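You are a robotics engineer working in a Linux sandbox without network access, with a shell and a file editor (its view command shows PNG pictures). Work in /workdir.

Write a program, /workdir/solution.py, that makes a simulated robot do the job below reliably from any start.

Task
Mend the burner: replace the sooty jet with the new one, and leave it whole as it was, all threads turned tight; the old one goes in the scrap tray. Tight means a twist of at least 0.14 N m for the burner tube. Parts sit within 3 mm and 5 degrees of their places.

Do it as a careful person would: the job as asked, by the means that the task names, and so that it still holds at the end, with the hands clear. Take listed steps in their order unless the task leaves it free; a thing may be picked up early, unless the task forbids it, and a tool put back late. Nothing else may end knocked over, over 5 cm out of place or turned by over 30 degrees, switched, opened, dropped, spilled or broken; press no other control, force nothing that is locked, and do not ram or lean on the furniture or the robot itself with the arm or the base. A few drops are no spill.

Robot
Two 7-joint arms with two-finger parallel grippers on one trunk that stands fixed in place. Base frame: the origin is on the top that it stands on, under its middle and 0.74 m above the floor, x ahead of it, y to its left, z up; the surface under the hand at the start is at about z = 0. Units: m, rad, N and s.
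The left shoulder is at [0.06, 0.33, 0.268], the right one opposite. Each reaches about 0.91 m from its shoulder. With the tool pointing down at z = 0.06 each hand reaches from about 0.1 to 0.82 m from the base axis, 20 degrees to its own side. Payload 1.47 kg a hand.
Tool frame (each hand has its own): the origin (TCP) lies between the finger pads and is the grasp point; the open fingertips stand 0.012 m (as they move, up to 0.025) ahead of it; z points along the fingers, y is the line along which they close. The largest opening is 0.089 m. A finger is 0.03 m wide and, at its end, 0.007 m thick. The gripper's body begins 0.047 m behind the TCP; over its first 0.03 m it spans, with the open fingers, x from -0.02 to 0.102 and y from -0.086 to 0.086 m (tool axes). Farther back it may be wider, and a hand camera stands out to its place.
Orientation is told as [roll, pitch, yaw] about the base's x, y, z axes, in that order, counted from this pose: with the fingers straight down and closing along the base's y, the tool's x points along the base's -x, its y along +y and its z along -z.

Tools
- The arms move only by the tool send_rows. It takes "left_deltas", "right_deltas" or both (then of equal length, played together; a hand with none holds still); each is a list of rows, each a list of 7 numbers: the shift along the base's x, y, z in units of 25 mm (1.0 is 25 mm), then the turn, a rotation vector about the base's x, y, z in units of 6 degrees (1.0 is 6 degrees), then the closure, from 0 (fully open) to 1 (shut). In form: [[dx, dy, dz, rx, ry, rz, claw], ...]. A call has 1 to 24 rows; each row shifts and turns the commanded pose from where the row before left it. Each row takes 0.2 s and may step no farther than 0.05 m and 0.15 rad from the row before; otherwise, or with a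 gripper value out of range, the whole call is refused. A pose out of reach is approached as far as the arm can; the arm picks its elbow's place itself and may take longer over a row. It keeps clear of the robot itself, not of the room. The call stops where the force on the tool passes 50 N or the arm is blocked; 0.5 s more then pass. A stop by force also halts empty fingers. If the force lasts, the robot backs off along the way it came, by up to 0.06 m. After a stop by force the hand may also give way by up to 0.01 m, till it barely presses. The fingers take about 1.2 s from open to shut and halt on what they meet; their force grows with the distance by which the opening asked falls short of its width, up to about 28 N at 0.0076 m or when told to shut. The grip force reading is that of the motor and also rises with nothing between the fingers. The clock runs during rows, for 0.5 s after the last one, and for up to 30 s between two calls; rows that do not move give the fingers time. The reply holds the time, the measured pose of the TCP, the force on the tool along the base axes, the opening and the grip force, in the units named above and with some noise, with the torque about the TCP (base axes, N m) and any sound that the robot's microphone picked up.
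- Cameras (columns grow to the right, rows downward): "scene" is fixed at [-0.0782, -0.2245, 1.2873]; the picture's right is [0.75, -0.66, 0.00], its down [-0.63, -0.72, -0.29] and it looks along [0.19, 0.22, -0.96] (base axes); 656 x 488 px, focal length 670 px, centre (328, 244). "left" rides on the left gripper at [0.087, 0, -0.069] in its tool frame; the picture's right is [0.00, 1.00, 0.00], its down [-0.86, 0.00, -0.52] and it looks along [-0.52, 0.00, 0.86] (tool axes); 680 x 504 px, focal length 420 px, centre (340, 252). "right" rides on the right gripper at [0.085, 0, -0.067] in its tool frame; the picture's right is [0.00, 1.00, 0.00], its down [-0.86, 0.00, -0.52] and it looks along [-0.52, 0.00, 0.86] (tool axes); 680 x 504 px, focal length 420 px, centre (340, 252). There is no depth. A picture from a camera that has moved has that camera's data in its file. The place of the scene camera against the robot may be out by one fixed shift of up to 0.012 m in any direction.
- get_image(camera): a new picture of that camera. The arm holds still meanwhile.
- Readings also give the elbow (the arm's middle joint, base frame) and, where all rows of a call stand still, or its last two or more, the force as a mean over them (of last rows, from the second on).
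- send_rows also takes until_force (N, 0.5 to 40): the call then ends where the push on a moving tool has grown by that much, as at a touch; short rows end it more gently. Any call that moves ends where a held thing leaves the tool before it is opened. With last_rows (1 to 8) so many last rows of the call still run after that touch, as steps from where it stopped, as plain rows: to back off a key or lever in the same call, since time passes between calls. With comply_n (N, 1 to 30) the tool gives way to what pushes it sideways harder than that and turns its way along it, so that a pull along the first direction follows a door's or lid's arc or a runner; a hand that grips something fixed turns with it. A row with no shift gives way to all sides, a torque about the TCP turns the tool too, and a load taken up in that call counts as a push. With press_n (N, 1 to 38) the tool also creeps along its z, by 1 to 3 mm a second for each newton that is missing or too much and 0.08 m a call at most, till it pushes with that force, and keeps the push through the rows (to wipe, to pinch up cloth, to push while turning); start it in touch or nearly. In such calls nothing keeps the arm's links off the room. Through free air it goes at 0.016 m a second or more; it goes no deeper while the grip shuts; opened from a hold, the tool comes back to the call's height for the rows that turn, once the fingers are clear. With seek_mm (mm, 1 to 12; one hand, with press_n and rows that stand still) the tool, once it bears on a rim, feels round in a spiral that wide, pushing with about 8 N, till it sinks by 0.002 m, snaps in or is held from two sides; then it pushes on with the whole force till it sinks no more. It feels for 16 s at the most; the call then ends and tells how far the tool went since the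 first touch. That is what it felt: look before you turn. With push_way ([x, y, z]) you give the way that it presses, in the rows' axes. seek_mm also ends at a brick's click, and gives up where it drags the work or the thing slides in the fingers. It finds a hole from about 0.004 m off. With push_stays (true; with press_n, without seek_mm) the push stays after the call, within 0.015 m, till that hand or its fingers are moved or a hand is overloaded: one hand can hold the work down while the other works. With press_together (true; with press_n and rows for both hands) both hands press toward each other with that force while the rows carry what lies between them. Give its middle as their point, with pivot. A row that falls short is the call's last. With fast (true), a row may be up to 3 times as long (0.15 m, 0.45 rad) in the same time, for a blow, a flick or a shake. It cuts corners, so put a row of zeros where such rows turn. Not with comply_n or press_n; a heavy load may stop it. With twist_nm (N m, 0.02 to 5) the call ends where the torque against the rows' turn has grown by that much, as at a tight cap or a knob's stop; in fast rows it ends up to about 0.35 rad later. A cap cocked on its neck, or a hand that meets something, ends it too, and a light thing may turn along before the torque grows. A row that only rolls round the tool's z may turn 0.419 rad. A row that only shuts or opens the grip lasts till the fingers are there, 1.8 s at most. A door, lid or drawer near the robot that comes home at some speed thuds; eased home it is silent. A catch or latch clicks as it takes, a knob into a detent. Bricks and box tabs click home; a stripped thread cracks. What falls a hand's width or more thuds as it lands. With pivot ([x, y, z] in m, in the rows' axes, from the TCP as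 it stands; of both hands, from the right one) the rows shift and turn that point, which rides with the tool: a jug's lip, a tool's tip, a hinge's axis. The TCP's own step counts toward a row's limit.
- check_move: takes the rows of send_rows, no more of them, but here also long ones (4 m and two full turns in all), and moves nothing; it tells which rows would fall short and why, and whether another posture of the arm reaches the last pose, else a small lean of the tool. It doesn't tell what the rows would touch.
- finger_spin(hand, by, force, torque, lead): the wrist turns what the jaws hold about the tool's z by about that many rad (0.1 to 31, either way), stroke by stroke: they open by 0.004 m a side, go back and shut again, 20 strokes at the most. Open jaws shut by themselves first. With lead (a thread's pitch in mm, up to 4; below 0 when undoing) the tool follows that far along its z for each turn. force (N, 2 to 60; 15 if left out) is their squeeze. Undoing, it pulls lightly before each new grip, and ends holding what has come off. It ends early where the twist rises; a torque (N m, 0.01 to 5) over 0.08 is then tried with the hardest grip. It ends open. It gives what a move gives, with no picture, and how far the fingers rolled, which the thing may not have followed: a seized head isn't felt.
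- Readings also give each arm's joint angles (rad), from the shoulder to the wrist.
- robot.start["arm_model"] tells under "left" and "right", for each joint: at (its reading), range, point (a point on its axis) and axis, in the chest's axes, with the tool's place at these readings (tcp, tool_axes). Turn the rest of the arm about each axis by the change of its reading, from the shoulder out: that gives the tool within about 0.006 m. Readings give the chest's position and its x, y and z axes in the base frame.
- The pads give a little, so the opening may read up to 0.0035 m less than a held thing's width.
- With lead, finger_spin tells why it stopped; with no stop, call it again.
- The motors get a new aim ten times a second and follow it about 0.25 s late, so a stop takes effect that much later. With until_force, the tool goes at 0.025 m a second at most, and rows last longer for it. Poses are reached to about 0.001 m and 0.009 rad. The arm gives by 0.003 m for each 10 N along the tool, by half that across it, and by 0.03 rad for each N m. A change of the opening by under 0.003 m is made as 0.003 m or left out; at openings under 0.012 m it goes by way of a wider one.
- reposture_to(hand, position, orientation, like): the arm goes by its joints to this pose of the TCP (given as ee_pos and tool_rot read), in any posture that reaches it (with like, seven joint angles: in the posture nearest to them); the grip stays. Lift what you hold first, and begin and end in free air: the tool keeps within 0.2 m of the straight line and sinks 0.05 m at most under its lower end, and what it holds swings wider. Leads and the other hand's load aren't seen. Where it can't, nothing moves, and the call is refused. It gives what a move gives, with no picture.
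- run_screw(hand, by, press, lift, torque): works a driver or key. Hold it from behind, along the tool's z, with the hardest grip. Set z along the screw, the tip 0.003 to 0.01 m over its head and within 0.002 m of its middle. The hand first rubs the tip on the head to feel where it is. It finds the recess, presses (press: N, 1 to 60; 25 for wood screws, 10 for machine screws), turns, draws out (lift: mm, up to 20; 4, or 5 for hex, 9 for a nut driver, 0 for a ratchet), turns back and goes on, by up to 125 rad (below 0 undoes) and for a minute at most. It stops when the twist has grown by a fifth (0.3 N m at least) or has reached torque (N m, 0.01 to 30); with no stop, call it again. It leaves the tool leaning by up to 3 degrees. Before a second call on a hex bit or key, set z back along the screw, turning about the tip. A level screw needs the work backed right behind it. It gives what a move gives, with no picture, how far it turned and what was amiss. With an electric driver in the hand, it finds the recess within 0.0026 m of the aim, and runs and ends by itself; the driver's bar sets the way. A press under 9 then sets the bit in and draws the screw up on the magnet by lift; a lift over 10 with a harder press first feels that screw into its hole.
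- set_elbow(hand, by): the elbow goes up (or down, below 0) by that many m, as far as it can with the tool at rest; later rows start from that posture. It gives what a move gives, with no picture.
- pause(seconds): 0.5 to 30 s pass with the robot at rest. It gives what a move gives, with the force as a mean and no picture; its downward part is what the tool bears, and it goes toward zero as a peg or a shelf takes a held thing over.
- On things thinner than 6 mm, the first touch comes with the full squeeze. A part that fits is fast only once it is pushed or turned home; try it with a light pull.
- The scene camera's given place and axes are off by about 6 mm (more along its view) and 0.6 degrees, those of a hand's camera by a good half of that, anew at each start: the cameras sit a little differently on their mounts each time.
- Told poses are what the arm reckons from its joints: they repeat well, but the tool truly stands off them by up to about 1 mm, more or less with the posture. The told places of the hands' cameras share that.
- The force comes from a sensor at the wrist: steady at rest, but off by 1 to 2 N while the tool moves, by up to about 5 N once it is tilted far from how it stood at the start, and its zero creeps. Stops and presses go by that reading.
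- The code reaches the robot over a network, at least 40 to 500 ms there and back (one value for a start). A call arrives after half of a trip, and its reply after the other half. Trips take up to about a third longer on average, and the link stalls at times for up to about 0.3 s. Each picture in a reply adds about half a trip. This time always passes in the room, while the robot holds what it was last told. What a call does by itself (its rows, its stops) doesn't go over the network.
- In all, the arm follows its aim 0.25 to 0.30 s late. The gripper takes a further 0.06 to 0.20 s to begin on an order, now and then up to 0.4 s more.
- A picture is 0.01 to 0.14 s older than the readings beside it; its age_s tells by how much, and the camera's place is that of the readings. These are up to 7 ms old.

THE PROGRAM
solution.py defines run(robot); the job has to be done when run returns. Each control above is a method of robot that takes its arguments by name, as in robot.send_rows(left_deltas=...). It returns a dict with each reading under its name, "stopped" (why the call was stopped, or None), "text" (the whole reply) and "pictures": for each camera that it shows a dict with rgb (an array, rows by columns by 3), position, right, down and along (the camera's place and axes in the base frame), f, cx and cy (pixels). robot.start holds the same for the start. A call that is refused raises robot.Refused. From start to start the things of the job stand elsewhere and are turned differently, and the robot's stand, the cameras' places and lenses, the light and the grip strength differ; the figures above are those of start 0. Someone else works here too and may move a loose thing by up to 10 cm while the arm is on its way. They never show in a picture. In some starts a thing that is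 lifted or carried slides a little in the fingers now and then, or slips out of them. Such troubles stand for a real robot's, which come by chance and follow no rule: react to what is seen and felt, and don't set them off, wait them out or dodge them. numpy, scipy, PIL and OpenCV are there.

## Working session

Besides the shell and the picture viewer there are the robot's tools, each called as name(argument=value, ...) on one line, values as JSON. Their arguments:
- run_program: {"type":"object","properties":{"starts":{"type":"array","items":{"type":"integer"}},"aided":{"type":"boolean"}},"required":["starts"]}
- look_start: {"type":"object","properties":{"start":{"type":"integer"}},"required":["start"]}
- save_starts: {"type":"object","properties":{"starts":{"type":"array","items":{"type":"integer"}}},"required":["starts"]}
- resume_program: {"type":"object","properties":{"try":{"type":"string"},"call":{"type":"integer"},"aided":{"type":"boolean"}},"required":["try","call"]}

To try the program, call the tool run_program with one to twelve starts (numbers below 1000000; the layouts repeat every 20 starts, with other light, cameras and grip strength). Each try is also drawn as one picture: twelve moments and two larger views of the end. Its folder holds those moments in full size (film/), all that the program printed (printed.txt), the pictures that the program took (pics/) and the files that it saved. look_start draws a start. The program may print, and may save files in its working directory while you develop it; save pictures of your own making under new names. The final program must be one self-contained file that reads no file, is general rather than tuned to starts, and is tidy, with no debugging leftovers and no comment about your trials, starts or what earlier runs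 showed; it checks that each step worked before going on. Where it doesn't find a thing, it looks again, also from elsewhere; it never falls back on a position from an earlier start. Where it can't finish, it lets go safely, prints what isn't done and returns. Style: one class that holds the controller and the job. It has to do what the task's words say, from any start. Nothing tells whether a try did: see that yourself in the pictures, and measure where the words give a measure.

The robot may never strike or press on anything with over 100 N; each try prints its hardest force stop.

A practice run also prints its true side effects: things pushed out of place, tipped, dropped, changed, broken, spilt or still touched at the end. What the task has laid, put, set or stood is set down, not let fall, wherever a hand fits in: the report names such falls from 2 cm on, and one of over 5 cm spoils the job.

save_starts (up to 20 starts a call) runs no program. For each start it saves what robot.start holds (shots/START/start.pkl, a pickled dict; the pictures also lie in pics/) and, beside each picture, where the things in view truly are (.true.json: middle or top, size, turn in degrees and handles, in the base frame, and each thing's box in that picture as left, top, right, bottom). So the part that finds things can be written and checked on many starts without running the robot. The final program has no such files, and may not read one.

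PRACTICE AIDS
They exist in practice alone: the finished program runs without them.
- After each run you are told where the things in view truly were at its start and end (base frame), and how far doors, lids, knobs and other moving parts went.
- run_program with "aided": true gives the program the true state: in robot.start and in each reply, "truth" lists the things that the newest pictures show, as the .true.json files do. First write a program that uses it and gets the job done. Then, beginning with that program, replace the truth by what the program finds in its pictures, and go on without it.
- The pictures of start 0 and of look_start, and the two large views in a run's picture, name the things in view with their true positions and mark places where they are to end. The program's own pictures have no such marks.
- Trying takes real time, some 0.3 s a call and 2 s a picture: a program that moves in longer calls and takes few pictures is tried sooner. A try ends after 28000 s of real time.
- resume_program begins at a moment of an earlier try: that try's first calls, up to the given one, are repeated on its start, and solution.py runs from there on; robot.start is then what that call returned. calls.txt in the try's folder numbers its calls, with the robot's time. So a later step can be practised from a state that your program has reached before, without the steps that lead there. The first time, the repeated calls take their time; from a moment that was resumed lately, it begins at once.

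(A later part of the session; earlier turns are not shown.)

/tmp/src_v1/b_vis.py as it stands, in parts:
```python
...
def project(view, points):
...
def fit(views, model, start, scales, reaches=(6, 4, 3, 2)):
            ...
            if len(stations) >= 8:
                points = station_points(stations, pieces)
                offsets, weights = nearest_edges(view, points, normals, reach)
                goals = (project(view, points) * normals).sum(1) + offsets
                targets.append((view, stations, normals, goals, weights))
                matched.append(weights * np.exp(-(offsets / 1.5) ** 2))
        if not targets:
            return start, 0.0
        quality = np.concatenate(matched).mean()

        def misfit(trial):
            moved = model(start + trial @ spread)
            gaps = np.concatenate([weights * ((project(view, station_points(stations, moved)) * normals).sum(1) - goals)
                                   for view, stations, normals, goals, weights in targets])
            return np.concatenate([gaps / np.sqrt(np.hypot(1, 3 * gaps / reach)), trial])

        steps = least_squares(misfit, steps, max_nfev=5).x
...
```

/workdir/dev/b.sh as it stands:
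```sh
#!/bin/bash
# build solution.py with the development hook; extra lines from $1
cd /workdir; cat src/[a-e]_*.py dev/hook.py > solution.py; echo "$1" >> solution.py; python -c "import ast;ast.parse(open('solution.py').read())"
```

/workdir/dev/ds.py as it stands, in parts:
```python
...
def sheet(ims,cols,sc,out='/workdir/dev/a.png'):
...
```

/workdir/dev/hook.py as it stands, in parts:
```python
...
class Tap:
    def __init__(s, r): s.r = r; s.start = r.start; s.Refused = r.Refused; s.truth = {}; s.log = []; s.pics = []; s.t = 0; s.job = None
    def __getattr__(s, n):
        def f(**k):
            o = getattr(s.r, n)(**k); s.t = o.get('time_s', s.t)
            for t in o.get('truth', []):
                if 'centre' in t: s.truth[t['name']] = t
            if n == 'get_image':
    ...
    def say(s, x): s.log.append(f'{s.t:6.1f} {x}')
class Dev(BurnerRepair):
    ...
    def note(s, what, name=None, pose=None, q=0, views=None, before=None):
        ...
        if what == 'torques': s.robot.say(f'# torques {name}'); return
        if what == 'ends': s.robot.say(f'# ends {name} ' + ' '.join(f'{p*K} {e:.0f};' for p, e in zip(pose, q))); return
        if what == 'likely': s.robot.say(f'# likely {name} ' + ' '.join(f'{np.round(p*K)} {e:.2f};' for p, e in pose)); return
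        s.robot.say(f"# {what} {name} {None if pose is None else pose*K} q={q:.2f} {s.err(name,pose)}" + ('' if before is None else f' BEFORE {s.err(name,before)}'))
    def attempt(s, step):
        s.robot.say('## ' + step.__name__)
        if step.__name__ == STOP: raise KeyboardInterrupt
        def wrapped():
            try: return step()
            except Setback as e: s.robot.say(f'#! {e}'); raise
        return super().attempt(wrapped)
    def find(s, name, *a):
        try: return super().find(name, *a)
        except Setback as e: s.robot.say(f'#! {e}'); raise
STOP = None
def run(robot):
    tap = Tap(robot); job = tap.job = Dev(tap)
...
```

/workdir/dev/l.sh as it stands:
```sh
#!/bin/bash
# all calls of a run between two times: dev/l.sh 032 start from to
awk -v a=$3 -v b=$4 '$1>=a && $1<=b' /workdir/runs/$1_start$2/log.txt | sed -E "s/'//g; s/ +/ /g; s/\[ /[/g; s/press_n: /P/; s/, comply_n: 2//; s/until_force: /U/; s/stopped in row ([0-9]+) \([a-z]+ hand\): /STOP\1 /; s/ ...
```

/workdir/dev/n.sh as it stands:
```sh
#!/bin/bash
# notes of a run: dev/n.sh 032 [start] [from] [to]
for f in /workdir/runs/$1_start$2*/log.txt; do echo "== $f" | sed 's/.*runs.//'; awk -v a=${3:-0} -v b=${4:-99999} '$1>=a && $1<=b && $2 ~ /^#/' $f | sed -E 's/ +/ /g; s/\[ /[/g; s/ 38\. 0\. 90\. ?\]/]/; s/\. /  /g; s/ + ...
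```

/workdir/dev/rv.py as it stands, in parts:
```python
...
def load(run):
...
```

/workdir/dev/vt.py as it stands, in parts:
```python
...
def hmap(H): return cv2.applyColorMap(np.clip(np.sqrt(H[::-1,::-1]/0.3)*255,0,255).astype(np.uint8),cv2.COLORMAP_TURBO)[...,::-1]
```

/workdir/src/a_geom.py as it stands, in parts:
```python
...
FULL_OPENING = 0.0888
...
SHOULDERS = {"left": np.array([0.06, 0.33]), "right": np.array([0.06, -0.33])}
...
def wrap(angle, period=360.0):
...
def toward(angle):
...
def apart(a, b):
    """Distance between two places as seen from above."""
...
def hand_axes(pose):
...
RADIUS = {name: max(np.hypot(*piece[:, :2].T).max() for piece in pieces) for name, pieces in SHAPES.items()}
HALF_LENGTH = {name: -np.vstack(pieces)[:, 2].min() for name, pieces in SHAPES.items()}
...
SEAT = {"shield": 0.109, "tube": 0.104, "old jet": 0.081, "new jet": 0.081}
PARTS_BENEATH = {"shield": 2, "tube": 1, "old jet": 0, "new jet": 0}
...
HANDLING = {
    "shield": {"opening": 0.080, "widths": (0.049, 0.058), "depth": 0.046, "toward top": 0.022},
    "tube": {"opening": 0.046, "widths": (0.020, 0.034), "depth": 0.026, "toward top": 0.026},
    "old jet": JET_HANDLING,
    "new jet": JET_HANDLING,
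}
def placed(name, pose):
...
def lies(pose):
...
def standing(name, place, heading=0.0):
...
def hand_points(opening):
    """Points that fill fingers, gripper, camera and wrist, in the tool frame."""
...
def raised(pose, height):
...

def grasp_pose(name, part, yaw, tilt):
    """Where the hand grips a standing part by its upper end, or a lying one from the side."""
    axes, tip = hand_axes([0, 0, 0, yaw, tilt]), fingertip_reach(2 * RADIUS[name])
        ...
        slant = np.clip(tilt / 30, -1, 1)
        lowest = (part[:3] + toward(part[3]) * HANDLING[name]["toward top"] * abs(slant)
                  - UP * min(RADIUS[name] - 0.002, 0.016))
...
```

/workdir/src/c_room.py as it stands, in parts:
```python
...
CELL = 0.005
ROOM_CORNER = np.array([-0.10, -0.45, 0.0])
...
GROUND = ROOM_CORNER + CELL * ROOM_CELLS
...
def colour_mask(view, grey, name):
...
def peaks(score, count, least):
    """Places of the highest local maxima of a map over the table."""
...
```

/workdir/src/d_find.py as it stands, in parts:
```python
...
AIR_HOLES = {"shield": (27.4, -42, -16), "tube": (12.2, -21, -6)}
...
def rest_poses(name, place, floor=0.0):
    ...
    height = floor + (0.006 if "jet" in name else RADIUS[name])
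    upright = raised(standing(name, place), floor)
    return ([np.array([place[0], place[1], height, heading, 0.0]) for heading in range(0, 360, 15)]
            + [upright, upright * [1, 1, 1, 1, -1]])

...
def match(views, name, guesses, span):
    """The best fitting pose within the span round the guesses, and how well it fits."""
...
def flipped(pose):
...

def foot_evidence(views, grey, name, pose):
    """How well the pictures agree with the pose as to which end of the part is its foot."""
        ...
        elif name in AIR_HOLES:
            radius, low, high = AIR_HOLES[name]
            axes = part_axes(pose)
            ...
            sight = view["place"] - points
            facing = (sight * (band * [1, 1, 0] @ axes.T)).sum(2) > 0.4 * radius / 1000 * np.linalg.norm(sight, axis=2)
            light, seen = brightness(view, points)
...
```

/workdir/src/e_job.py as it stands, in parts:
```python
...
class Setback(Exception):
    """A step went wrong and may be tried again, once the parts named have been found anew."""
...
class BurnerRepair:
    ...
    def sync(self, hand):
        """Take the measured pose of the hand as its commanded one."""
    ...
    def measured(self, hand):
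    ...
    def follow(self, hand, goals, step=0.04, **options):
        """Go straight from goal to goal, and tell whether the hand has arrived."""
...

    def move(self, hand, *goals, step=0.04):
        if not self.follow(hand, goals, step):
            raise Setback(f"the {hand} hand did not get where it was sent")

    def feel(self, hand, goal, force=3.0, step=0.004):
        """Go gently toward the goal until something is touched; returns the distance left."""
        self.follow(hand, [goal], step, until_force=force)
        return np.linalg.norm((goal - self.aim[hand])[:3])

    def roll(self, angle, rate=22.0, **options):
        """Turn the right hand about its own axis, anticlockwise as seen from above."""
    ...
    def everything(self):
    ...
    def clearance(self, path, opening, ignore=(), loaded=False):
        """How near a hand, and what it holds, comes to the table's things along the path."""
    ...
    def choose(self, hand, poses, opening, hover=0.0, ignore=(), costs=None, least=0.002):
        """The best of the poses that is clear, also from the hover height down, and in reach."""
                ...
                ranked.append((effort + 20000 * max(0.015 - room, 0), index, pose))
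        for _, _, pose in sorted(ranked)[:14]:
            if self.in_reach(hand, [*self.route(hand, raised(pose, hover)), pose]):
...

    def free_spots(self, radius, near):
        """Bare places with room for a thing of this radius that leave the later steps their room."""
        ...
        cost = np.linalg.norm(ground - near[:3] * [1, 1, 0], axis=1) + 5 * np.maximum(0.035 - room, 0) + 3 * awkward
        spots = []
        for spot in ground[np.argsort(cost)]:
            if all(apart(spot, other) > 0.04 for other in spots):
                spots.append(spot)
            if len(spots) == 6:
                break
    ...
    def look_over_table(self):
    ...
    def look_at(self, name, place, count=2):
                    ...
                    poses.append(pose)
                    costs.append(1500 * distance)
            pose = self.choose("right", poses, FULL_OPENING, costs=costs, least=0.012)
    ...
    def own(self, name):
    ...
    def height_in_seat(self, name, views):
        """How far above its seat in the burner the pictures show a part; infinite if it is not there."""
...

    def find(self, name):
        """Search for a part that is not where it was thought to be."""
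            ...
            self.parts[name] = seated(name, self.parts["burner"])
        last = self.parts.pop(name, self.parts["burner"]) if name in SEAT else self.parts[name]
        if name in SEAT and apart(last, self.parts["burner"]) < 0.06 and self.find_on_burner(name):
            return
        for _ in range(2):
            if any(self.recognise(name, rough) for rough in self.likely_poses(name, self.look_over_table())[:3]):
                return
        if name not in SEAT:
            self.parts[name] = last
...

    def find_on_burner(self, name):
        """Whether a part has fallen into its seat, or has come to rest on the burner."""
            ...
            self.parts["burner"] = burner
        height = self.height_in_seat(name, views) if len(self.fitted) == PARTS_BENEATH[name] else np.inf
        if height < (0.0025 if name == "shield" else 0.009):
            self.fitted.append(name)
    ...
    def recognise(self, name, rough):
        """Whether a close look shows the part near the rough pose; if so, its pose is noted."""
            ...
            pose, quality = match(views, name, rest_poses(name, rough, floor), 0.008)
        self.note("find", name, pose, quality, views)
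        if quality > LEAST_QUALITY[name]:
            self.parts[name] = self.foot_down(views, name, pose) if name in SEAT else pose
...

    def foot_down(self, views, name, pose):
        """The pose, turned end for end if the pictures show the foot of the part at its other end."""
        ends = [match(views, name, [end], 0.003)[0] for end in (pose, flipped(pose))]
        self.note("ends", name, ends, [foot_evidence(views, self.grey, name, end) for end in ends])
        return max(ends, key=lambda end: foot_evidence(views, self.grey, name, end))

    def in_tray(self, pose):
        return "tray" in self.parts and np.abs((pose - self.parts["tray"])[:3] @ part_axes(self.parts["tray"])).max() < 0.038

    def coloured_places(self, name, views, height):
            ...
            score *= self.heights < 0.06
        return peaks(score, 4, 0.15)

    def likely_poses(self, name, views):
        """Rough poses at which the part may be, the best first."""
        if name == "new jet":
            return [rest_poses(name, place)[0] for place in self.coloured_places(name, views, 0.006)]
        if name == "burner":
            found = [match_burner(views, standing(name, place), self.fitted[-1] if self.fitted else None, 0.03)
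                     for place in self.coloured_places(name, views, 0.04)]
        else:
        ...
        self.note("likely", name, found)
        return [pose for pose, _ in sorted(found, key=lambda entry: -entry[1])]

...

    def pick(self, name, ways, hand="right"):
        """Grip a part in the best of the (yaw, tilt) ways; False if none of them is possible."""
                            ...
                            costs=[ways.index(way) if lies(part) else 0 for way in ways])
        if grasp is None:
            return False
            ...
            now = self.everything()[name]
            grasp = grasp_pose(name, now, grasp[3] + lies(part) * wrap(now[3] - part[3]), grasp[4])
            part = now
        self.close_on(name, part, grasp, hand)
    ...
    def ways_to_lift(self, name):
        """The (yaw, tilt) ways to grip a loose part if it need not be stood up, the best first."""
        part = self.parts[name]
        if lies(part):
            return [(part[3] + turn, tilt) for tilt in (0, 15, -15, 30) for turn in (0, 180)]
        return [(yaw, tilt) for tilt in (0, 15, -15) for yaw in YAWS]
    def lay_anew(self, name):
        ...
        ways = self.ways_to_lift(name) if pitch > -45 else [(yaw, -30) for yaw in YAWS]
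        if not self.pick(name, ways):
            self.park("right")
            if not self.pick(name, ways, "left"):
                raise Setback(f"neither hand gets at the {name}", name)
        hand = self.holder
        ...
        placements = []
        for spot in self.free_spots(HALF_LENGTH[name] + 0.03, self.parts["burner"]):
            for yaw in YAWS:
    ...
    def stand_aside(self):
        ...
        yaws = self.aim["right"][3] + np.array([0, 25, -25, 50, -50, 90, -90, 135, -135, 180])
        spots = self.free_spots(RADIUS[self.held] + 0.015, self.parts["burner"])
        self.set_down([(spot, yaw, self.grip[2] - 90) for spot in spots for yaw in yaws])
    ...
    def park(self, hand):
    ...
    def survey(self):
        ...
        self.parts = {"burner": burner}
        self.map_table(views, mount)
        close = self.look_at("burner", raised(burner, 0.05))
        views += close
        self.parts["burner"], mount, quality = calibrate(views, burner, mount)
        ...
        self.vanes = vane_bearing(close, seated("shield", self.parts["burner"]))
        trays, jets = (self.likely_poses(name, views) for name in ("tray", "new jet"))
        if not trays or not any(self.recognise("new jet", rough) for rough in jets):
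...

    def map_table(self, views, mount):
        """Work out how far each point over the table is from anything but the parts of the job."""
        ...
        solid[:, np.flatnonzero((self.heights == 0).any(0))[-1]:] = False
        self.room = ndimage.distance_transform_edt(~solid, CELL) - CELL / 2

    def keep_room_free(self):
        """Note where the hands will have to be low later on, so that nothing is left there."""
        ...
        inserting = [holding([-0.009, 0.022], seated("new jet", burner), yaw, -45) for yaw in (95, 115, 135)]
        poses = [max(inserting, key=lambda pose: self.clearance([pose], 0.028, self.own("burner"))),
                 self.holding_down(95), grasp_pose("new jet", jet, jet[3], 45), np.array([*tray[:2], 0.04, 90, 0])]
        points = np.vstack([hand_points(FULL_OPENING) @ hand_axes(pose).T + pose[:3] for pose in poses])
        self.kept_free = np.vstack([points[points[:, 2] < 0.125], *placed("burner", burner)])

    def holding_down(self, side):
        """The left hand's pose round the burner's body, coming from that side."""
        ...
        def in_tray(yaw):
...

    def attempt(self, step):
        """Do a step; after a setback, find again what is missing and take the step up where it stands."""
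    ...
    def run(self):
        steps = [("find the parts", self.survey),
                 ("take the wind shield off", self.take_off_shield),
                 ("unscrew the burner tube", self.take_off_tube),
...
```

View /workdir/runs/032_start103/film.png

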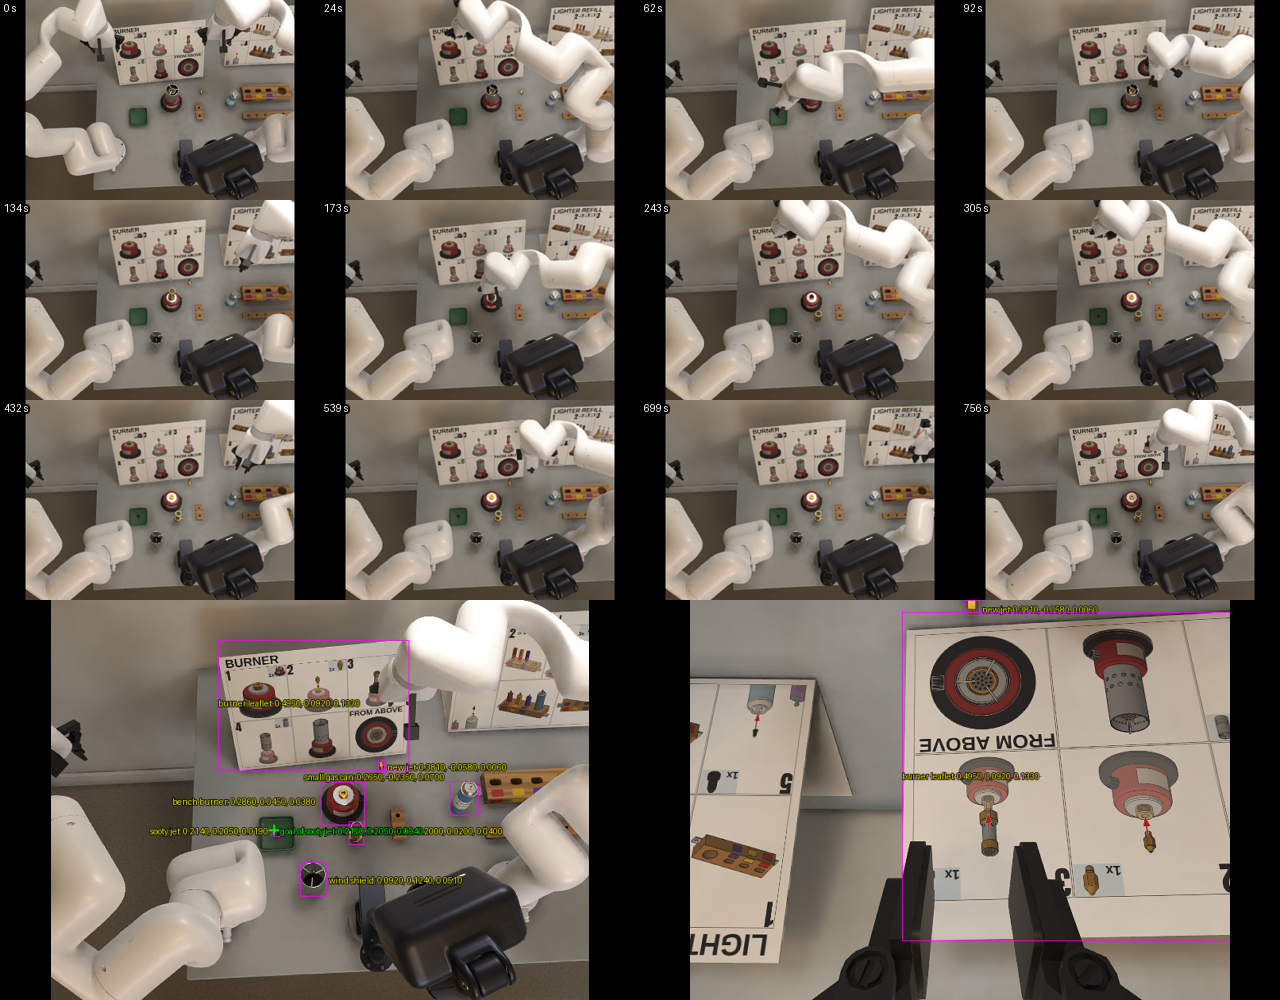

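```bash
cd /workdir; grep -n "met something" runs/032_start103/log.txt; dev/l.sh 032 103 295 301 | head -20;  dev/l.sh 032 103 413 432 | head -30; dev/l.sh 032 116 147 148 | head -8
```

```text
271: 428.2 #! the fingers met something on the way down to the new jet
465: 753.1 #! the fingers met something on the way down to the new jet
 295.2 r n2 p=[219. 201. 102.4] r=[0. -12.1 150.2] F=[0.3, 0.3, -0.3] Tz=0.01 op=28.0 q7=97 
 295.2 pic 49
 295.2 # in tray old jet [212.7 206.2 18. 0. 90. ] q=0.65 err [-1.3 1.2 -1. ] y-59 t0
 295.2 ## fit_new_jet
 300.8 r n22 p=[329.7 -360.8 330.1] r=[0. -0.2 179.6] F=[0.0, 0.7, -0.2] Tz=0.0 op=28.0 q7=13 
 300.8 #! neither hand gets at the new jet
 413.1 r n12 p=[385.3 -130.6 186.8] r=[0.1 10.1 89.5] F=[0.1, 0.2, -0.4] Tz=0.0 op=28.0 q7=136 
 413.1 pic 76
 413.1 # find new jet [380.7 -52.6 6. 3.2 0. ] q=0.55 err [-0.3 -0.6 0. ] y107 t90
 413.1 # ends new jet [380.6 -52.6 6. 3.2 0. ] 1002; [382.4 -52. 6. 183.1 0. ] 868;
 419.7 r n24 p=[383.4 -90.1 286.8] r=[0.2 -4.1 -115.4] F=[0.0, 0.2, -0.4] Tz=-0.01 op=28.0 q7=-10 
 424.9 r n22 p=[381.2 -60.2 65.2] r=[0.4 -14.9 2.7] F=[0.4, 0.3, 0.1] Tz=-0.02 op=28.0 q7=-87 
 424.9 pic 77
 424.9 # confirm new jet [382. -52.5 6. 1.7 0. ] q=0.68 err [1. -0.5 0. ] y107 t90
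 426.2 r n1 p=[383.3 -59.7 51. ] r=[0.4 -14.9 0.9] F=[0.0, 0.3, 0.3] Tz=-0.02 op=28.0 q7=-84 
 428.2 r n5 {U3.0} p=[383.4 -60.4 28.1] r=[0.4 -14.9 0.9] F=[0.6, 0.3, 0.4] Tz=-0.01 op=28.0 q7=-80 STOP5 the force on the tool changed by as much as was asked; the comma
 428.2 #! the fingers met something on the way down to the new jet
 147.4 r n6 {U4.5} p=[332.9 143.3 151.6] r=[-0.2 -0.1 11.8] F=[-0.1, -0.2, -1.2] Tz=-0.01 op=28.4 q7=-123 
 147.4 check: right hand would fall short: row 3, 4, 5 (row 3: the arm is stretched; short by 0.032 m and 0.0 rad; no clear posture reaches the last pose from here;
 147.4 check: right hand would fall short: row 3, 4, 5 (row 3: the arm is stretched; short by 0.032 m and 0.07 rad; no clear posture reaches the last pose from here
 147.4 check: right hand would fall short: row 3, 4, 5 (row 3: the arm is stretched; short by 0.064 m and 0.0 rad; no clear posture reaches the last pose from here;
 147.4 check: right hand would fall short: row 3, 4, 5 (row 3: the arm is stretched; short by 0.033 m and 0.14 rad; no clear posture reaches the last pose from here
 147.4 check: right hand would fall short: row 3, 4, 5 (row 3: the arm would meet the other arm; short by 0.06 m and 0.14 rad; no clear posture reaches the last pos
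 147.4 check: right hand would fall short: row 3, 4, 5 (row 3: the arm would meet the other arm; short by 0.013 m and 0.0 rad; no clear posture reaches the last pos
 147.4 check: right hand would fall short: row 5, 6, 7 (row 5: the arm would meet the other arm; short by 0.022 m and 0.262 rad; no clear posture reaches the last p
```

```bash
cd /workdir/dev; cat > m.py <<'E'
from rv import *
import sys
ims=[]
for r in sys.argv[1:]:
    R=load(r); im=cv2.resize(np.ascontiguousarray(hmap(R['heights'])),None,fx=3,fy=3,interpolation=cv2.INTER_NEAREST)
    def px(p): return (int((200-(p[1]-ROOM_CORNER[1])/CELL-.5)*3),int((170-(p[0]-ROOM_CORNER[0])/CELL-.5)*3))
    for p in R['kept']: cv2.circle(im,px(p),0,(255,255,255),-1)
    for n,p in R['parts'].items(): cv2.polylines(im,[cv2.convexHull(np.array([px(q) for q in np.vstack(placed(n,p))]))],True,(255,0,255),1)
    ims.append(im)
sheet(ims,min(len(ims),2),1)
E
python m.py 032_start103 032_start116
```

```text
(no output)
```

View /workdir/dev/a.png

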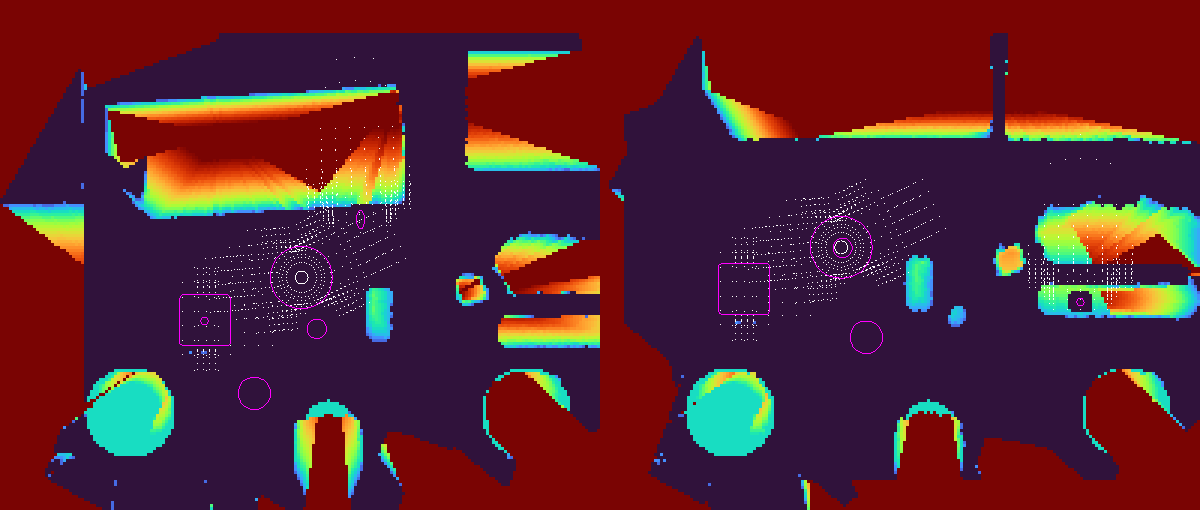

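```bash
cd /workdir; W=230 dev/l.sh 032 103 98 106.4; W=230 dev/l.sh 032 103 216 222.6; W=120 dev/l.sh 032 103 405 420
```

```text
 98.1 r n1 p=[284.8 44.2 189.7] r=[-0.1 0. 120. ] F=[0.4, 0.3, 0.3] Tz=0.0 op=80.0 q7=124 
 101.0 r n11 {U3.0} p=[284.5 44.3 135.6] r=[-0.1 0. 120. ] F=[0.4, 0.2, 0.1] Tz=0.0 op=80.0 q7=118 
 103.1 r n1 p=[284.5 44.5 135.8] r=[-0.1 0. 120. ] F=[0.1, 0.2, 0.2] Tz=-0.01 op=54.8 q7=118 
 106.3 r n13 p=[65. 134.8 216.1] r=[0. 0.1 145.2] F=[0.1, 0.0, 0.2] Tz=-0.01 op=19.6 q7=124 right hand out of reach, approached as far as the arm can: row 10 (row 10: the arm would meet the other arm; short by 0.014 m and 0.0 rad)
 106.3 #! the shield slipped out of the fingers
 217.3 r n5 {P1} p=[284.5 43.4 142.9] r=[0.6 -0.3 11.2] F=[1.2, 1.6, 2.9] Tz=0.0 op=28.4 q7=-133 
 219.2 r n6 {U4.5} p=[283. 42.6 151.5] r=[-0.2 -0.2 11.2] F=[0.2, 0.2, -1.2] Tz=0.0 op=28.4 q7=-132 
 222.5 r n17 p=[176.1 8.2 190.9] r=[0.1 -0.1 -63.3] F=[0.4, 0.1, -0.1] Tz=-0.01 op=0.0 q7=-60 heard: thud | STOP13 the held thing left the tool; the commanded pose is now the measured one
 222.5 #! the tube slipped out of the fingers
 410.0 r n24 p=[366.8 -96.9 257.4] r=[0.1 9.9 164.6] F=[0.3, 0.7, 0.1] Tz=-0.02 op=28.0 q7=71 
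 413.1 r n12 p=[385.3 -130.6 186.8] r=[0.1 10.1 89.5] F=[0.1, 0.2, -0.4] Tz=0.0 op=28.0 q7=136 
 413.1 pic 76
 413.1 # find new jet [380.7 -52.6 6. 3.2 0. ] q=0.55 err [-0.3 -0.6 0. ] y107 t90
 413.1 # ends new jet [380.6 -52.6 6. 3.2 0. ] 1002; [382.4 -52. 6. 183.1 0. ] 868;
 419.7 r n24 p=[383.4 -90.1 286.8] r=[0.2 -4.1 -115.4] F=[0.0, 0.2, -0.4] Tz=-0.01 op=28.0 q7=-10 
```

```bash
cd /workdir; W=150 dev/l.sh 032 103 374 405 | grep -v pic
```

```text
 377.9 r n18 p=[330.9 -364.7 329.5] r=[0.1 -0.2 179.4] F=[-0.1, 0.6, 0.2] Tz=0.0 op=28.0 q7=-17 
 377.9 #! neither hand gets at the new jet
 381.9 r n16 f p=[471.3 145.7 330.3] r=[-0.2 20. -160.6] F=[0.5, 0.7, 0.4] Tz=-0.02 op=28.0 q7=18 
 385.5 r n9 f p=[521. -124.6 330.8] r=[0. 15.1 179.5] F=[0.2, 0.1, 0.0] Tz=-0.01 op=28.0 q7=17 
 388.5 r n10 f p=[219.9 -64.3 330.4] r=[0.1 20.2 -110.5] F=[0.3, 0.5, 0.1] Tz=0.0 op=28.0 q7=-44 
 391.6 r n6 f p=[180.7 164.5 329.6] r=[0. 20.2 -110.6] F=[0.0, 1.0, 0.0] Tz=-0.02 op=28.0 q7=-22 
 393.5 r n5 f p=[260.8 245.4 331.3] r=[0. 20. -40.3] F=[0.0, 0.4, -0.3] Tz=0.02 op=28.0 q7=-92 
 396.6 r n6 f p=[300. 16.4 330. ] r=[-0.2 20. -20.7] F=[-0.1, 0.4, -0.5] Tz=0.01 op=28.0 q7=-106 
 399.1 r n8 f p=[299.9 -224. 330. ] r=[0.2 20.1 -30.2] F=[0.0, 0.4, -0.7] Tz=0.02 op=28.0 q7=-99 
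 403.0 r n11 p=[325.4 -24.1 187.2] r=[0.2 10. -30.5] F=[0.0, 0.4, -0.2] Tz=0.0 op=28.0 q7=-100 
```

```bash
cd /workdir; cat > dev/ed.py <<'E'
class Ed:
    def __init__(s,f): s.f='/workdir/'+f; s.s=open(s.f).read()
    def rep(s,a,b):
        assert s.s.count(a)==1,(s.s.count(a),a); s.s=s.s.replace(a,b); return s
    def sub(s,a,b,new):
        assert s.s.count(a)==1,(s.s.count(a),a); i=s.s.index(a); j=s.s.index(b,i+1); s.s=s.s[:i]+new+s.s[j:]; return s
    def __enter__(s): return s
    def __exit__(s,e,*a):
        if e is None: open(s.f,'w').write(s.s)
E
python - <<'E'
import sys; sys.path.insert(0,'dev')
from ed import Ed
with Ed('src/e_job.py') as e:
    e.sub("    def move(self","    def feel(",'''    def move(self, hand, *goals, step=0.04):
        """Go through free air from goal to goal, and make up for what the hand is off at the last."""
        if not self.follow(hand, goals, step):
            raise Setback(f"the {hand} hand did not get where it was sent")
        if np.linalg.norm((self.measured(hand)[0] - goals[-1])[:3]) > 0.0009:
            self.sync(hand)
            if goals[-1][2] < 0.22:
                self.follow(hand, goals[-1:])

''')
    e.rep("sorted(ranked)[:14]","sorted(ranked)[:40]")
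    e.sub("    def free_spots(","        spots = []",'''    def free_spots(self, radius):
        """Bare places near the burner with room for a thing of this radius, clear of the later steps."""
        ground = GROUND[::3, ::3].reshape(-1, 3)
        taken = [GROUND[self.heights > 0], self.kept_free] + [
            np.vstack([*placed(name, pose), pose[:3]]) for name, pose in self.everything().items() if name != self.held]
        room = cKDTree(np.vstack(taken)[:, :2]).query(ground[:, :2])[0] - radius
        ground, room = ground[room > 0.012, :2], room[room > 0.012]
        right, left, pole, burner = (np.linalg.norm(ground - place[:2], axis=1) for place in (
            SHOULDERS["right"], SHOULDERS["left"], np.zeros(2), self.parts["burner"]))
        cost = burner + 4 * np.maximum([0.03 - room, 0.27 - right, right - 0.6, 0.27 - left, 0.17 - pole], 0).sum(0)
''')
    e.rep("""                spots.append(spot)
            if len(spots) == 6:""","""                spots.append(np.append(spot, 0.0))
            if len(spots) == 10:""")
    e.rep('self.free_spots(HALF_LENGTH[name] + 0.03, self.parts["burner"])','self.free_spots(HALF_LENGTH[name] + 0.025)')
    e.rep('self.free_spots(RADIUS[self.held] + 0.015, self.parts["burner"])','self.free_spots(RADIUS[self.held])')
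    e.rep("self.room = ndimage.distance_transform_edt(~solid, CELL) - CELL / 2",
          "self.room = np.where(solid, CELL / 2 - ndimage.distance_transform_edt(solid, CELL),\n                             ndimage.distance_transform_edt(~solid, CELL) - CELL / 2)")
    e.rep("costs.append(1500 * distance)","costs.append(1500 * distance + 3 * tilt)")
    e.rep("    def find(self, name):","    def find(self, name, views=None):")
    e.sub("        for _ in range(2):\n            if any(self.recognise","        if name not in SEAT:",'''        for _ in range(3):
            if any(self.recognise(name, rough) for rough in self.likely_poses(name, views or self.look_over_table())):
                return
            views = None
''')
    e.rep('''        self.note("find", name, pose, quality, views)
''','''        if name == "new jet":
            self.note("brass", name, pose, foot_evidence(views, self.grey, name, pose))
            quality *= foot_evidence(views, self.grey, name, pose) > 0.35
        self.note("find", name, pose, quality, views)
''')
    e.sub("    def foot_down(","    def in_tray(",'''    def foot_down(self, views, name, pose):
        """The pose, turned end for end if the pictures show the foot of the part at its other end."""
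        ends = [match(views, name, [end], 0.003)[0] for end in (pose, flipped(pose))]
        kept, other = (foot_evidence(views, self.grey, name, end) for end in ends)
        self.note("ends", name, ends, [kept, other])
        return ends[1] if other > (kept if lies(pose) else 2 * kept + 1) else ends[0]

''')
    e.rep("        return peaks(score, 4, 0.15)","        self.note(\"peaks\", name, [(p, score[tuple(np.round((p - ROOM_CORNER)[:2] / CELL).astype(int))]) for p in peaks(score, 4, 0.1)])\n        return peaks(score, 3, max(0.15, 0.7 * score.max()))")
    e.rep("        return [pose for pose, _ in sorted(found, key=lambda entry: -entry[1])]","        return [pose for pose, _ in sorted(found, key=lambda entry: -entry[1])[:3]]")
    e.sub("        trays, jets = (self","    def map_table(",'''        for name in ("tray", "new jet"):
            poses = self.likely_poses(name, views)
            if not poses:
                raise Setback(f"the {name} was not found")
            self.parts[name] = poses[0]
        self.map_table(views, mount)
        self.keep_room_free()

    def look_at_new_jet(self):
        if not self.recognise("new jet", self.parts["new jet"]):
            raise Setback("the new jet is not where it was", "new jet")
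        self.keep_room_free()

''')
    e.rep('''        self.map_table(views, mount)
        self.keep_room_free()
''','''        self.map_table(views, mount)
''')
    e.rep('''        steps = [("find the parts", self.survey),
''','''        steps = [("look over the table", self.survey),
                 ("see how the new jet lies", self.look_at_new_jet),
''')
    e.rep("    def find(self, name, views=None):","    def find(self, name):")
    e.rep("self.likely_poses(name, views or self.look_over_table())):\n                return\n            views = None\n","self.likely_poses(name, self.look_over_table())):\n                return\n")
    e.rep('''self.parts.pop(name, self.parts["burner"]) if name in SEAT''','''self.parts.pop(name, self.parts["burner"]) if name in SEAT''')
    e.rep('''        points = np.vstack([hand_points(FULL_OPENING) @ hand_axes(pose).T + pose[:3] for pose in poses])
        self.kept_free = np.vstack([points[points[:, 2] < 0.125]''','''        points = np.vstack([hand_points(FULL_OPENING if pose[4] == -42 else 0.028) @ hand_axes(pose).T + pose[:3]
                            for pose in poses])
        self.kept_free = np.vstack([points[points[:, 2] < 0.115]''')
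    # ways now carry a shift along the part
    e.sub("    def pick(self","        if grasp is None:",'''    def pick(self, name, ways, hand="right", least=0.002):
        """Grip a part in the best of the ways (see grasp_pose); False if none of them is possible."""
        part, opening = self.everything()[name], HANDLING[name]["opening"]
        hover = HANDLING[name]["depth"] + 0.022
        grasp = self.choose(hand, [grasp_pose(name, part, *way) for way in ways], opening, hover, self.own(name),
                            costs=[5 * index * lies(part) for index in range(len(ways))], least=least)
''')
    e.rep('''            grasp = grasp_pose(name, now, grasp[3] + lies(part) * wrap(now[3] - part[3]), grasp[4])
''','''            turn = wrap(now[3] - part[3]) if lies(part) else 0.0
            offset = Rotation.from_euler("z", turn, degrees=True).apply(grasp[:3] - part[:3])
            grasp = np.array([*(now[:3] + offset), grasp[3] + turn, grasp[4]])
''')
    e.rep('''            return [(part[3] + turn, tilt) for tilt in (0, 15, -15, 30) for turn in (0, 180)]''',
          '''            return [(part[3] + turn, tilt, shift) for shift in (0, 0.01, -0.01) for tilt in (0, -15, 15, 30)
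                    for turn in (0, 180)]''')
    e.rep('''        if not self.pick(name, ways):
            self.park("right")
            if not self.pick(name, ways, "left"):
                raise Setback(f"neither hand gets at the {name}", name)''','''        if not self.pick(name, ways, least=-0.006):
            self.park("right")
            if not self.pick(name, ways, "left", least=-0.006):
                raise Setback(f"neither hand gets at the {name}", name)''')
    e.rep('"""The (yaw, tilt) ways to grip','"""The ways to grip')
with Ed('src/a_geom.py') as e:
    e.rep('''def grasp_pose(name, part, yaw, tilt):
    """Where the hand grips a standing part by its upper end, or a lying one from the side."""''','''def grasp_pose(name, part, yaw, tilt, shift=0.0):
    """Where the hand grips a standing part by its upper end, or a lying one, shifted toward its top."""''')
    e.rep('''toward(part[3]) * HANDLING[name]["toward top"] * abs(slant)''','''toward(part[3]) * (shift + HANDLING[name]["toward top"] * abs(slant))''')
with Ed('src/d_find.py') as e:
    e.rep('''    upright = raised(standing(name, place), floor)
    return ([np.array([place[0], place[1], height, heading, 0.0]) for heading in range(0, 360, 15)]
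            + [upright, upright * [1, 1, 1, 1, -1]])''','''    return [np.array([place[0], place[1], height, heading, 0.0]) for heading in range(0, 360, 15)] + [
        raised(standing(name, place), floor)]''')
    e.sub("def foot_evidence(","            radius, low, high",'''def brass_share(views, grey, pose):
    """The share of a jet's place in the pictures that has the colour of brass."""
    brass, area = 0.0, 1.0
    for view in views:
        shape = np.zeros_like(view["open"])
        for piece in placed("new jet", pose):
            cv2.fillConvexPoly(shape, cv2.convexHull(np.round(project(view, piece) * 16).astype(np.int32)), 1, shift=4)
        brass, area = brass + (colour_mask(view, grey, "new jet") * shape).sum(), area + (view["open"] * shape).sum()
    return brass / area


def foot_evidence(views, grey, name, pose):
    """How well the pictures agree with the pose as to which end of the part is its foot."""
    if name == "new jet":
        return brass_share(views, grey, pose)
    total = 0.0
    for view in views:
        if name in AIR_HOLES:
''')
    e.rep("> 0.4 * radius","> 0.3 * radius")
with Ed('src/e_job.py') as e:
    e.rep("quality *= foot_evidence(views, self.grey, name, pose) > 0.35","quality *= brass_share(views, self.grey, pose) > 0.35")
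with Ed('src/b_vis.py') as e:
    e.rep("quality = np.concatenate(matched).mean()","quality = np.concatenate(matched).sum() / (sum(map(len, matched)) + 8)")
with Ed('dev/hook.py') as e:
    e.rep("{e:.0f};' for p, e in zip(pose, q)","{e:.2f};' for p, e in zip(pose, q)")
    e.rep("        if what == 'likely'","        if what == 'peaks': s.robot.say(f'# peaks {name} ' + ' '.join(f'{np.round(p[:2]*1000)} {e:.2f};' for p, e in pose)); return\n        if what == 'likely'")
E
dev/b.sh ""; sed -n '/def set_down/,/def resting/p;/def lay_anew/,/def stand_aside/p' src/e_job.py
```

```text
    def set_down(self, placements):
        """Set the held part down in the best of the (spot, yaw, tilt) ways, and let go of it."""
        name, hand = self.held, self.holder
        opening = HANDLING[name]["opening"]
        poses = [self.resting(*placement) for placement in placements]
        goal = self.choose(hand, poses, opening, 0.025, costs=[8.0 * index for index in range(len(poses))])
        if goal is None:
            raise Setback(f"there is no room to set the {name} down")
        self.travel(hand, raised(goal, 0.025))
        if self.feel(hand, raised(goal, -0.006), force=2.5, step=0.003) == 0:
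            raise Setback(f"the {name} did not meet the table")
        self.parts[name] = carried(self.aim[hand], self.grip)
        self.parts[name] = min(rest_poses(name, self.parts[name]),
                               key=lambda pose: -part_axes(pose)[:, 2] @ part_axes(self.parts[name])[:, 2])
        self.release(hand, opening)
        self.move(hand, raised(self.aim[hand], HANDLING[name]["depth"] + 0.022))
        if hand == "right":
            self.confirm(name, [self.look()], span=0.014)

    def resting(self, spot, yaw, tilt):
    def lay_anew(self, name):
        """Lay a part where, and pointing as, the slanted right hand can take it."""
        pitch = self.parts[name][4]
        ways = self.ways_to_lift(name) if pitch > -45 else [(yaw, -30) for yaw in YAWS]
        if not self.pick(name, ways, least=-0.006):
            self.park("right")
            if not self.pick(name, ways, "left", least=-0.006):
                raise Setback(f"neither hand gets at the {name}", name)
        hand = self.holder
        tilt = self.aim[hand][4] if pitch > -45 else 55
        placements = []
        for spot in self.free_spots(HALF_LENGTH[name] + 0.025):
            for yaw in YAWS:
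                part = carried(self.resting(spot, yaw, tilt), self.grip)
                part = min(rest_poses(name, part), key=lambda pose: -part_axes(pose)[:, 2] @ part_axes(part)[:, 2])
                grasp = unwound("right", grasp_pose(name, part, part[3], 45 if pitch < 45 else 0))
                if (self.clearance([grasp], HANDLING[name]["opening"]) > 0.012
                        and abs(grasp[3] - neutral_yaw("right", grasp)) < 110):
                    placements.append((spot, yaw, tilt))
        self.set_down(placements)
        if hand == "left":
            self.park("left")
            self.confirm(name, self.look_at(name, self.parts[name], 1), span=0.014)

    def stand_aside(self):
```

```bash
cd /workdir; python - <<'E'
import sys; sys.path.insert(0,'dev')
from ed import Ed
with Ed('src/e_job.py') as e:
    e.sub('        last = self.parts.pop(name','    def find_on_burner(','''        last = self.parts.pop(name, None) if name in SEAT else self.parts[name]
        on_top = len(self.fitted) == PARTS_BENEATH.get(name)
        if on_top and last is not None and apart(last, self.parts["burner"]) < 0.06 and self.find_on_burner(name):
            return
        for _ in range(3):
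            if any(self.recognise(name, rough) for rough in self.likely_poses(name, self.look_over_table())):
                return
        if on_top and self.find_on_burner(name):
            return
        if name not in SEAT:
            self.parts[name] = last
        raise Setback(f"the {name} was not found", name)

''')
    e.rep('''        height = self.height_in_seat(name, views) if len(self.fitted) == PARTS_BENEATH[name] else np.inf
        if height < (0.0025''','''        if self.height_in_seat(name, views) < (0.0025''')
    e.rep('''            raise Setback("the new jet is not where it was", "new jet")
''','''            self.find("new jet")
''')
    e.sub('        poses = [max(inserting','        self.kept_free = np.vstack([points','''        hands = [(max(inserting, key=lambda pose: self.clearance([pose], 0.028, self.own("burner"))), 0.028),
                 (grasp_pose("new jet", jet, jet[3], 45), 0.028), (np.array([*tray[:2], 0.04, 90, 0]), 0.028),
                 (self.holding_down(95), FULL_OPENING)]
        points = np.vstack([hand_points(opening) @ hand_axes(pose).T + pose[:3] for pose, opening in hands])
''')
with Ed('dev/hook.py') as e:
    e.rep("s.t = o.get('time_s', s.t)","s.t = o.get('time_s', s.t); s.n += 1")
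    e.rep("s.t = 0; s.job = None","s.t = 0; s.n = 0; s.job = None")
    e.sub("    def attempt(s","        def wrapped","""    def attempt(s, step):
        global RESUME
        if RESUME:
            if step.__name__ != RESUME[1]: return True
            d = pickle.load(open(f'/workdir/runs/{RESUME[0]}/state_{RESUME[1]}.pkl', 'rb')); s.robot.n = d.pop('n'); s.__dict__.update(d); RESUME = None
            if d['room'] is not None: s.room = d['room'].astype(float)
        s.robot.say(f'## {step.__name__} call {s.robot.n}')
        d = {k: v for k, v in s.__dict__.items() if k != 'robot'}; d['state'] = {k: v for k, v in s.state.items() if k != 'pictures'}
        if s.room is not None: d['room'] = s.room.astype(np.float16)
        pickle.dump({**d, 'n': s.robot.n}, open(f'state_{step.__name__}.pkl', 'wb'))
        if step.__name__ == STOP: raise KeyboardInterrupt
""")
    e.rep("STOP = None","STOP = RESUME = None")
E
dev/b.sh ""; head -c 600 runs/032_start116/calls.txt; wc -l runs/032_start116/calls.txt; du -sh runs; df -h /workdir | tail -1
```

```text
1 0.8 s send_rows
2 1.6 s send_rows
3 4.2 s send_rows
4 6.8 s send_rows
5 6.8 s get_image
6 9.5 s send_rows
7 9.6 s get_image
8 11.6 s send_rows
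9 11.6 s get_image
10 14.1 s send_rows
11 14.2 s get_image
12 16.2 s send_rows
13 16.2 s get_image
14 18.8 s send_rows
15 18.8 s get_image
16 21.7 s send_rows
17 21.8 s get_image
18 24.7 s check_move
19 26.8 s send_rows
20 26.8 s get_image
21 27.0 s check_move
22 30.8 s send_rows
23 30.8 s get_image
24 33.9 s check_move
25 36.3 s send_rows
26 36.3 s get_image
27 36.5 s check_move
28 40.8 s send_rows
29 40.8 s get_image
30 41.2 s check_move
31 43.6 s s281 runs/032_start116/calls.txt
743M	runs
/dev/vda        252G  2.2G   79G   3% /
```

run_program(starts=[116], aided=true)

```text
start 116: the program ran to its end; ended at 237 s after 153 calls; force stops 0; side effects: none; picture: runs/033_start116/film.png
truly, at the start (base frame, m): wind shield middle [0.335, 0.145, 0.109], turned -90.0 degrees; new jet middle [0.221, -0.048, 0.006], turned -104.0 degrees; burner tube middle [0.335, 0.145, 0.104], turned -90.0 degrees; scrap tray top [0.265, 0.305, 0.004], turned -90.0 degrees; bench burner middle [0.335, 0.145, 0.038], turned -90.0 degrees; small gas can middle [0.315, -0.135, 0.07], turned -90.0 degrees; burner leaflet middle [0.616, 0.111, 0.133], turned -90.0 degrees; scrap tray middle [0.265, 0.305, 0.009], turned -90.0 degrees
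truly, at the end (base frame, m): wind shield middle [0.245, 0.091, 0.051], turned -65.0 degrees; new jet middle [0.221, -0.048, 0.006], turned -104.0 degrees; burner tube middle [0.185, 0.091, 0.04], turned 149.0 degrees; sooty jet middle [0.29, 0.216, 0.006], turned -161.0 degrees; scrap tray top [0.265, 0.305, 0.004], turned -90.0 degrees; bench burner middle [0.336, 0.145, 0.038], turned -90.0 degrees; scrap tray middle [0.265, 0.305, 0.009], turned -90.0 degrees; burner leaflet middle [0.616, 0.111, 0.133], turned -90.0 degrees; small gas can middle [0.315, -0.135, 0.07], turned -90.0 degrees
Setback: the old jet slipped out of the fingers.
Setback: the hand does not get at the tray.
Setback: the hand does not get at the tray.
Setback: the hand does not get at the tray.
Setback: the hand does not get at the tray.
Setback: the hand does not get at the tray.
Setback: the hand does not get at the tray.
Setback: the hand does not get at the tray.
Setback: the hand does not get at the tray.
Setback: the hand does not get at the tray.
Setback: the hand does not get at the tray.
Setback: the hand does not get at the tray.
Not done: put the sooty jet in the scrap tray; fit the new jet; screw the burner tube on tight; put the wind shield back.
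t 236.6
```

```bash
cd /workdir; dev/n.sh 033 116 | uniq -f1 | grep -v "confirm burner" | head -40; W=200 dev/l.sh 033 116 160 182 | grep -v " pic"| head -24
```

```text
033_start116/log.txt
 0.0 ## survey call 0
 21.8 # peaks burner [325 155.] 0.36; [560 -25.] 0.30; [335 -225.] 0.20; [545 110.] 0.17;
 21.8 # survey burner [335.1 145.2] q=0.70 err [0.1 0.2 0 ] y-90 t0
 30.6 # calibrated burner [335.2 145.6] q=0.69 err [0.2 0.6 0 ] y-90 t0
 30.6 # peaks tray [270 310.] 0.59;
 30.6 # likely tray [266 306 9 0 90.] 0.41;
 30.6 # peaks new jet [220 -50.] 0.60; [245 -220.] 0.25; [245 -260.] 0.25; [245 -295.] 0.22;
 30.6 ## look_at_new_jet call 23
 45.6 # brass new jet [219.8 -47.8 6 150 0 ] q=0.87 err [-1.2 0.2 0 ] y-104 t90
 45.6 # find new jet [219.8 -47.8 6 150 0 ] q=0.49 err [-1.2 0.2 0 ] y-104 t90
 45.6 # ends new jet [219.8 -47.8 6 150.1 0 ] 0.87; [219.1 -45.4 6 327.7 0 ] 0.79;
 45.6 ## take_off_shield call 31
 65.1 # confirm shield [244.4 91.4 51 0 90 ] q=0.55 err [-0.6 0.4 0 ] y-65 t0
 65.1 ## take_off_tube call 45
 146.6 # confirm tube [186.1 90.6 40 0 90 ] q=0.57 err [1.1 -0.4 0 ] y149 t0
 146.6 ## scrap_old_jet call 96
 182.2 #! the old jet slipped out of the fingers
 200.8 # likely old jet [-18 -268 6 0 0.] 0.00; [25 -416 6 44 0.] 0.09; [291 217 6 93 0.] 0.64; [204 111 6 6 0.] 0.19; [398 -322 6 279 0.] 0.27; [520 -411 6 268 0.] 0.24;
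 218.6 # find old jet [291.2 217.5 6 89.9 0 ] q=0.45 err [0.2 1.5 0 ] y-159 t90
 218.6 # ends old jet [291.2 217.5 6 89.9 0 ] 0.00; [291.1 215.5 6 270.2 0 ] 0.00;
 225.1 # confirm old jet [290.3 215.9 6 93.1 0 ] q=0.54 err [-0.7 -0.1 0 ] y-159 t90
 230.0 #! the hand does not get at the tray
 161.1 l n3 p=[334.4 201.1 114.3] r=[0.2 -42. -90.2] F=[-0.3, 2.5, 0.0] Tz=0.05 op=88.7 q7=47 
 161.8 l n1 p=[336.3 200.5 114.4] r=[0.3 -42. -90.2] F=[-0.4, 2.4, 0.1] Tz=0.07 op=88.7 q7=47 
 161.8 # confirm burner [335.5 145.6 38. 0. 90. ] q=0.81 err [0.5 0.6 0. ] y-90 t0
 162.8 l n1 p=[335.9 183.9 96.1] r=[0.2 -42.1 -90.2] F=[-0.6, 2.6, 0.1] Tz=0.08 op=88.7 q7=44 
 165.2 l n9 {U4} p=[336.7 153.4 63.1] r=[0.3 -42. -90.2] F=[-0.3, 2.4, 0.3] Tz=0.06 op=88.7 q7=37 
 167.2 l n1 p=[335.4 153.7 63.1] r=[0.1 -42.1 -90. ] F=[-3.3, 1.7, 1.6] Tz=0.09 op=76.0 q7=37 
 168.2 r n2 p=[336.9 141.3 144.3] r=[-0.2 -12.1 105.2] F=[0.0, 0.1, 0.1] Tz=0.0 op=28.4 q7=128 
 168.2 # confirm burner [335.8 145.7 38. 0. 90. ] q=0.76 err [0.8 0.7 0. ] y-90 t0
 169.1 r n1 p=[336.8 141.2 128.6] r=[-0.3 -12.1 105.1] F=[-0.5, 0.0, 0.1] Tz=-0.01 op=28.4 q7=128 
 170.7 r n5 {U3.0} p=[337. 141.2 104.1] r=[-0.2 -12. 105.2] F=[-0.1, -0.2, 0.1] Tz=0.0 op=28.4 q7=128 
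 172.1 r n1 p=[336.7 141.3 104.1] r=[-0.2 -12. 105.2] F=[-1.6, -0.5, 0.1] Tz=0.02 op=13.3 q7=128 
 174.4 r n8 p=[336.7 141. 135. ] r=[-0.2 -12. 105.2] F=[-0.3, 0.0, -0.5] Tz=-0.01 op=11.9 q7=128 heard: pop
 175.6 l n1 p=[336.3 154. 63. ] r=[0.1 -42. -90.1] F=[-0.3, 2.5, -0.1] Tz=0.07 op=88.4 q7=37 
 176.8 l n3 p=[335.8 232.8 149.8] r=[0.3 -42. -90. ] F=[-0.1, 2.2, -0.1] Tz=0.04 op=88.4 q7=52 
 180.2 l n14 p=[249.9 579.3 330. ] r=[0.1 -0.1 -126.6] F=[0.1, -0.3, -0.1] Tz=-0.01 op=88.4 q7=19 
```

```bash
cd /workdir; W=260 dev/l.sh 033 116 180.3 182.3;  W=250 dev/l.sh 033 116 219 230.1 | grep -v " pic"| head -16
```

```text
 182.2 r n7 p=[267.7 302.7 121.8] r=[-0.1 -11.8 120.2] F=[-0.3, 0.4, -0.2] Tz=0.0 op=0.0 q7=133 STOP6 the held thing left the tool; the commanded pose is now the measured one
 182.2 #! the old jet slipped out of the fingers
 224.2 r n19 p=[291.6 217.9 62.5] r=[0.2 0. -90.4] F=[-0.2, 0.2, 0.0] Tz=0.0 op=28.1 q7=-15 
 225.1 r n1 p=[291.9 218.1 64.9] r=[-0.3 -0.1 -89.9] F=[-0.3, 0.1, 0.0] Tz=0.0 op=28.1 q7=-16 
 225.1 # confirm old jet [290.3 215.9 6. 93.1 0. ] q=0.54 err [-0.7 -0.1 0. ] y-159 t90
 226.2 r n1 p=[291. 215.9 50.8] r=[-0.2 0. -86.9] F=[-0.4, 0.0, 0.3] Tz=-0.01 op=28.1 q7=-18 
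 227.0 r n1 p=[290.4 216.6 49.3] r=[-0.2 -0.1 -86.9] F=[-0.3, 0.1, 0.1] Tz=-0.01 op=28.1 q7=-18 
 228.6 r n5 {U3.0} p=[290.3 216.3 25.7] r=[0.2 0. -86.9] F=[-0.3, 0.4, 0.0] Tz=0.0 op=28.1 q7=-17 
 230.0 r n1 p=[290.4 216.4 25.7] r=[0.2 0. -86.9] F=[-0.3, 0.3, 0.2] Tz=0.0 op=13.6 q7=-17 
 230.0 #! the hand does not get at the tray
 230.0 #! the hand does not get at the tray
 230.0 #! the hand does not get at the tray
 230.0 #! the hand does not get at the tray
 230.0 #! the hand does not get at the tray
 230.0 #! the hand does not get at the tray
 230.0 #! the hand does not get at the tray
 230.0 #! the hand does not get at the tray
 230.0 #! the hand does not get at the tray
```

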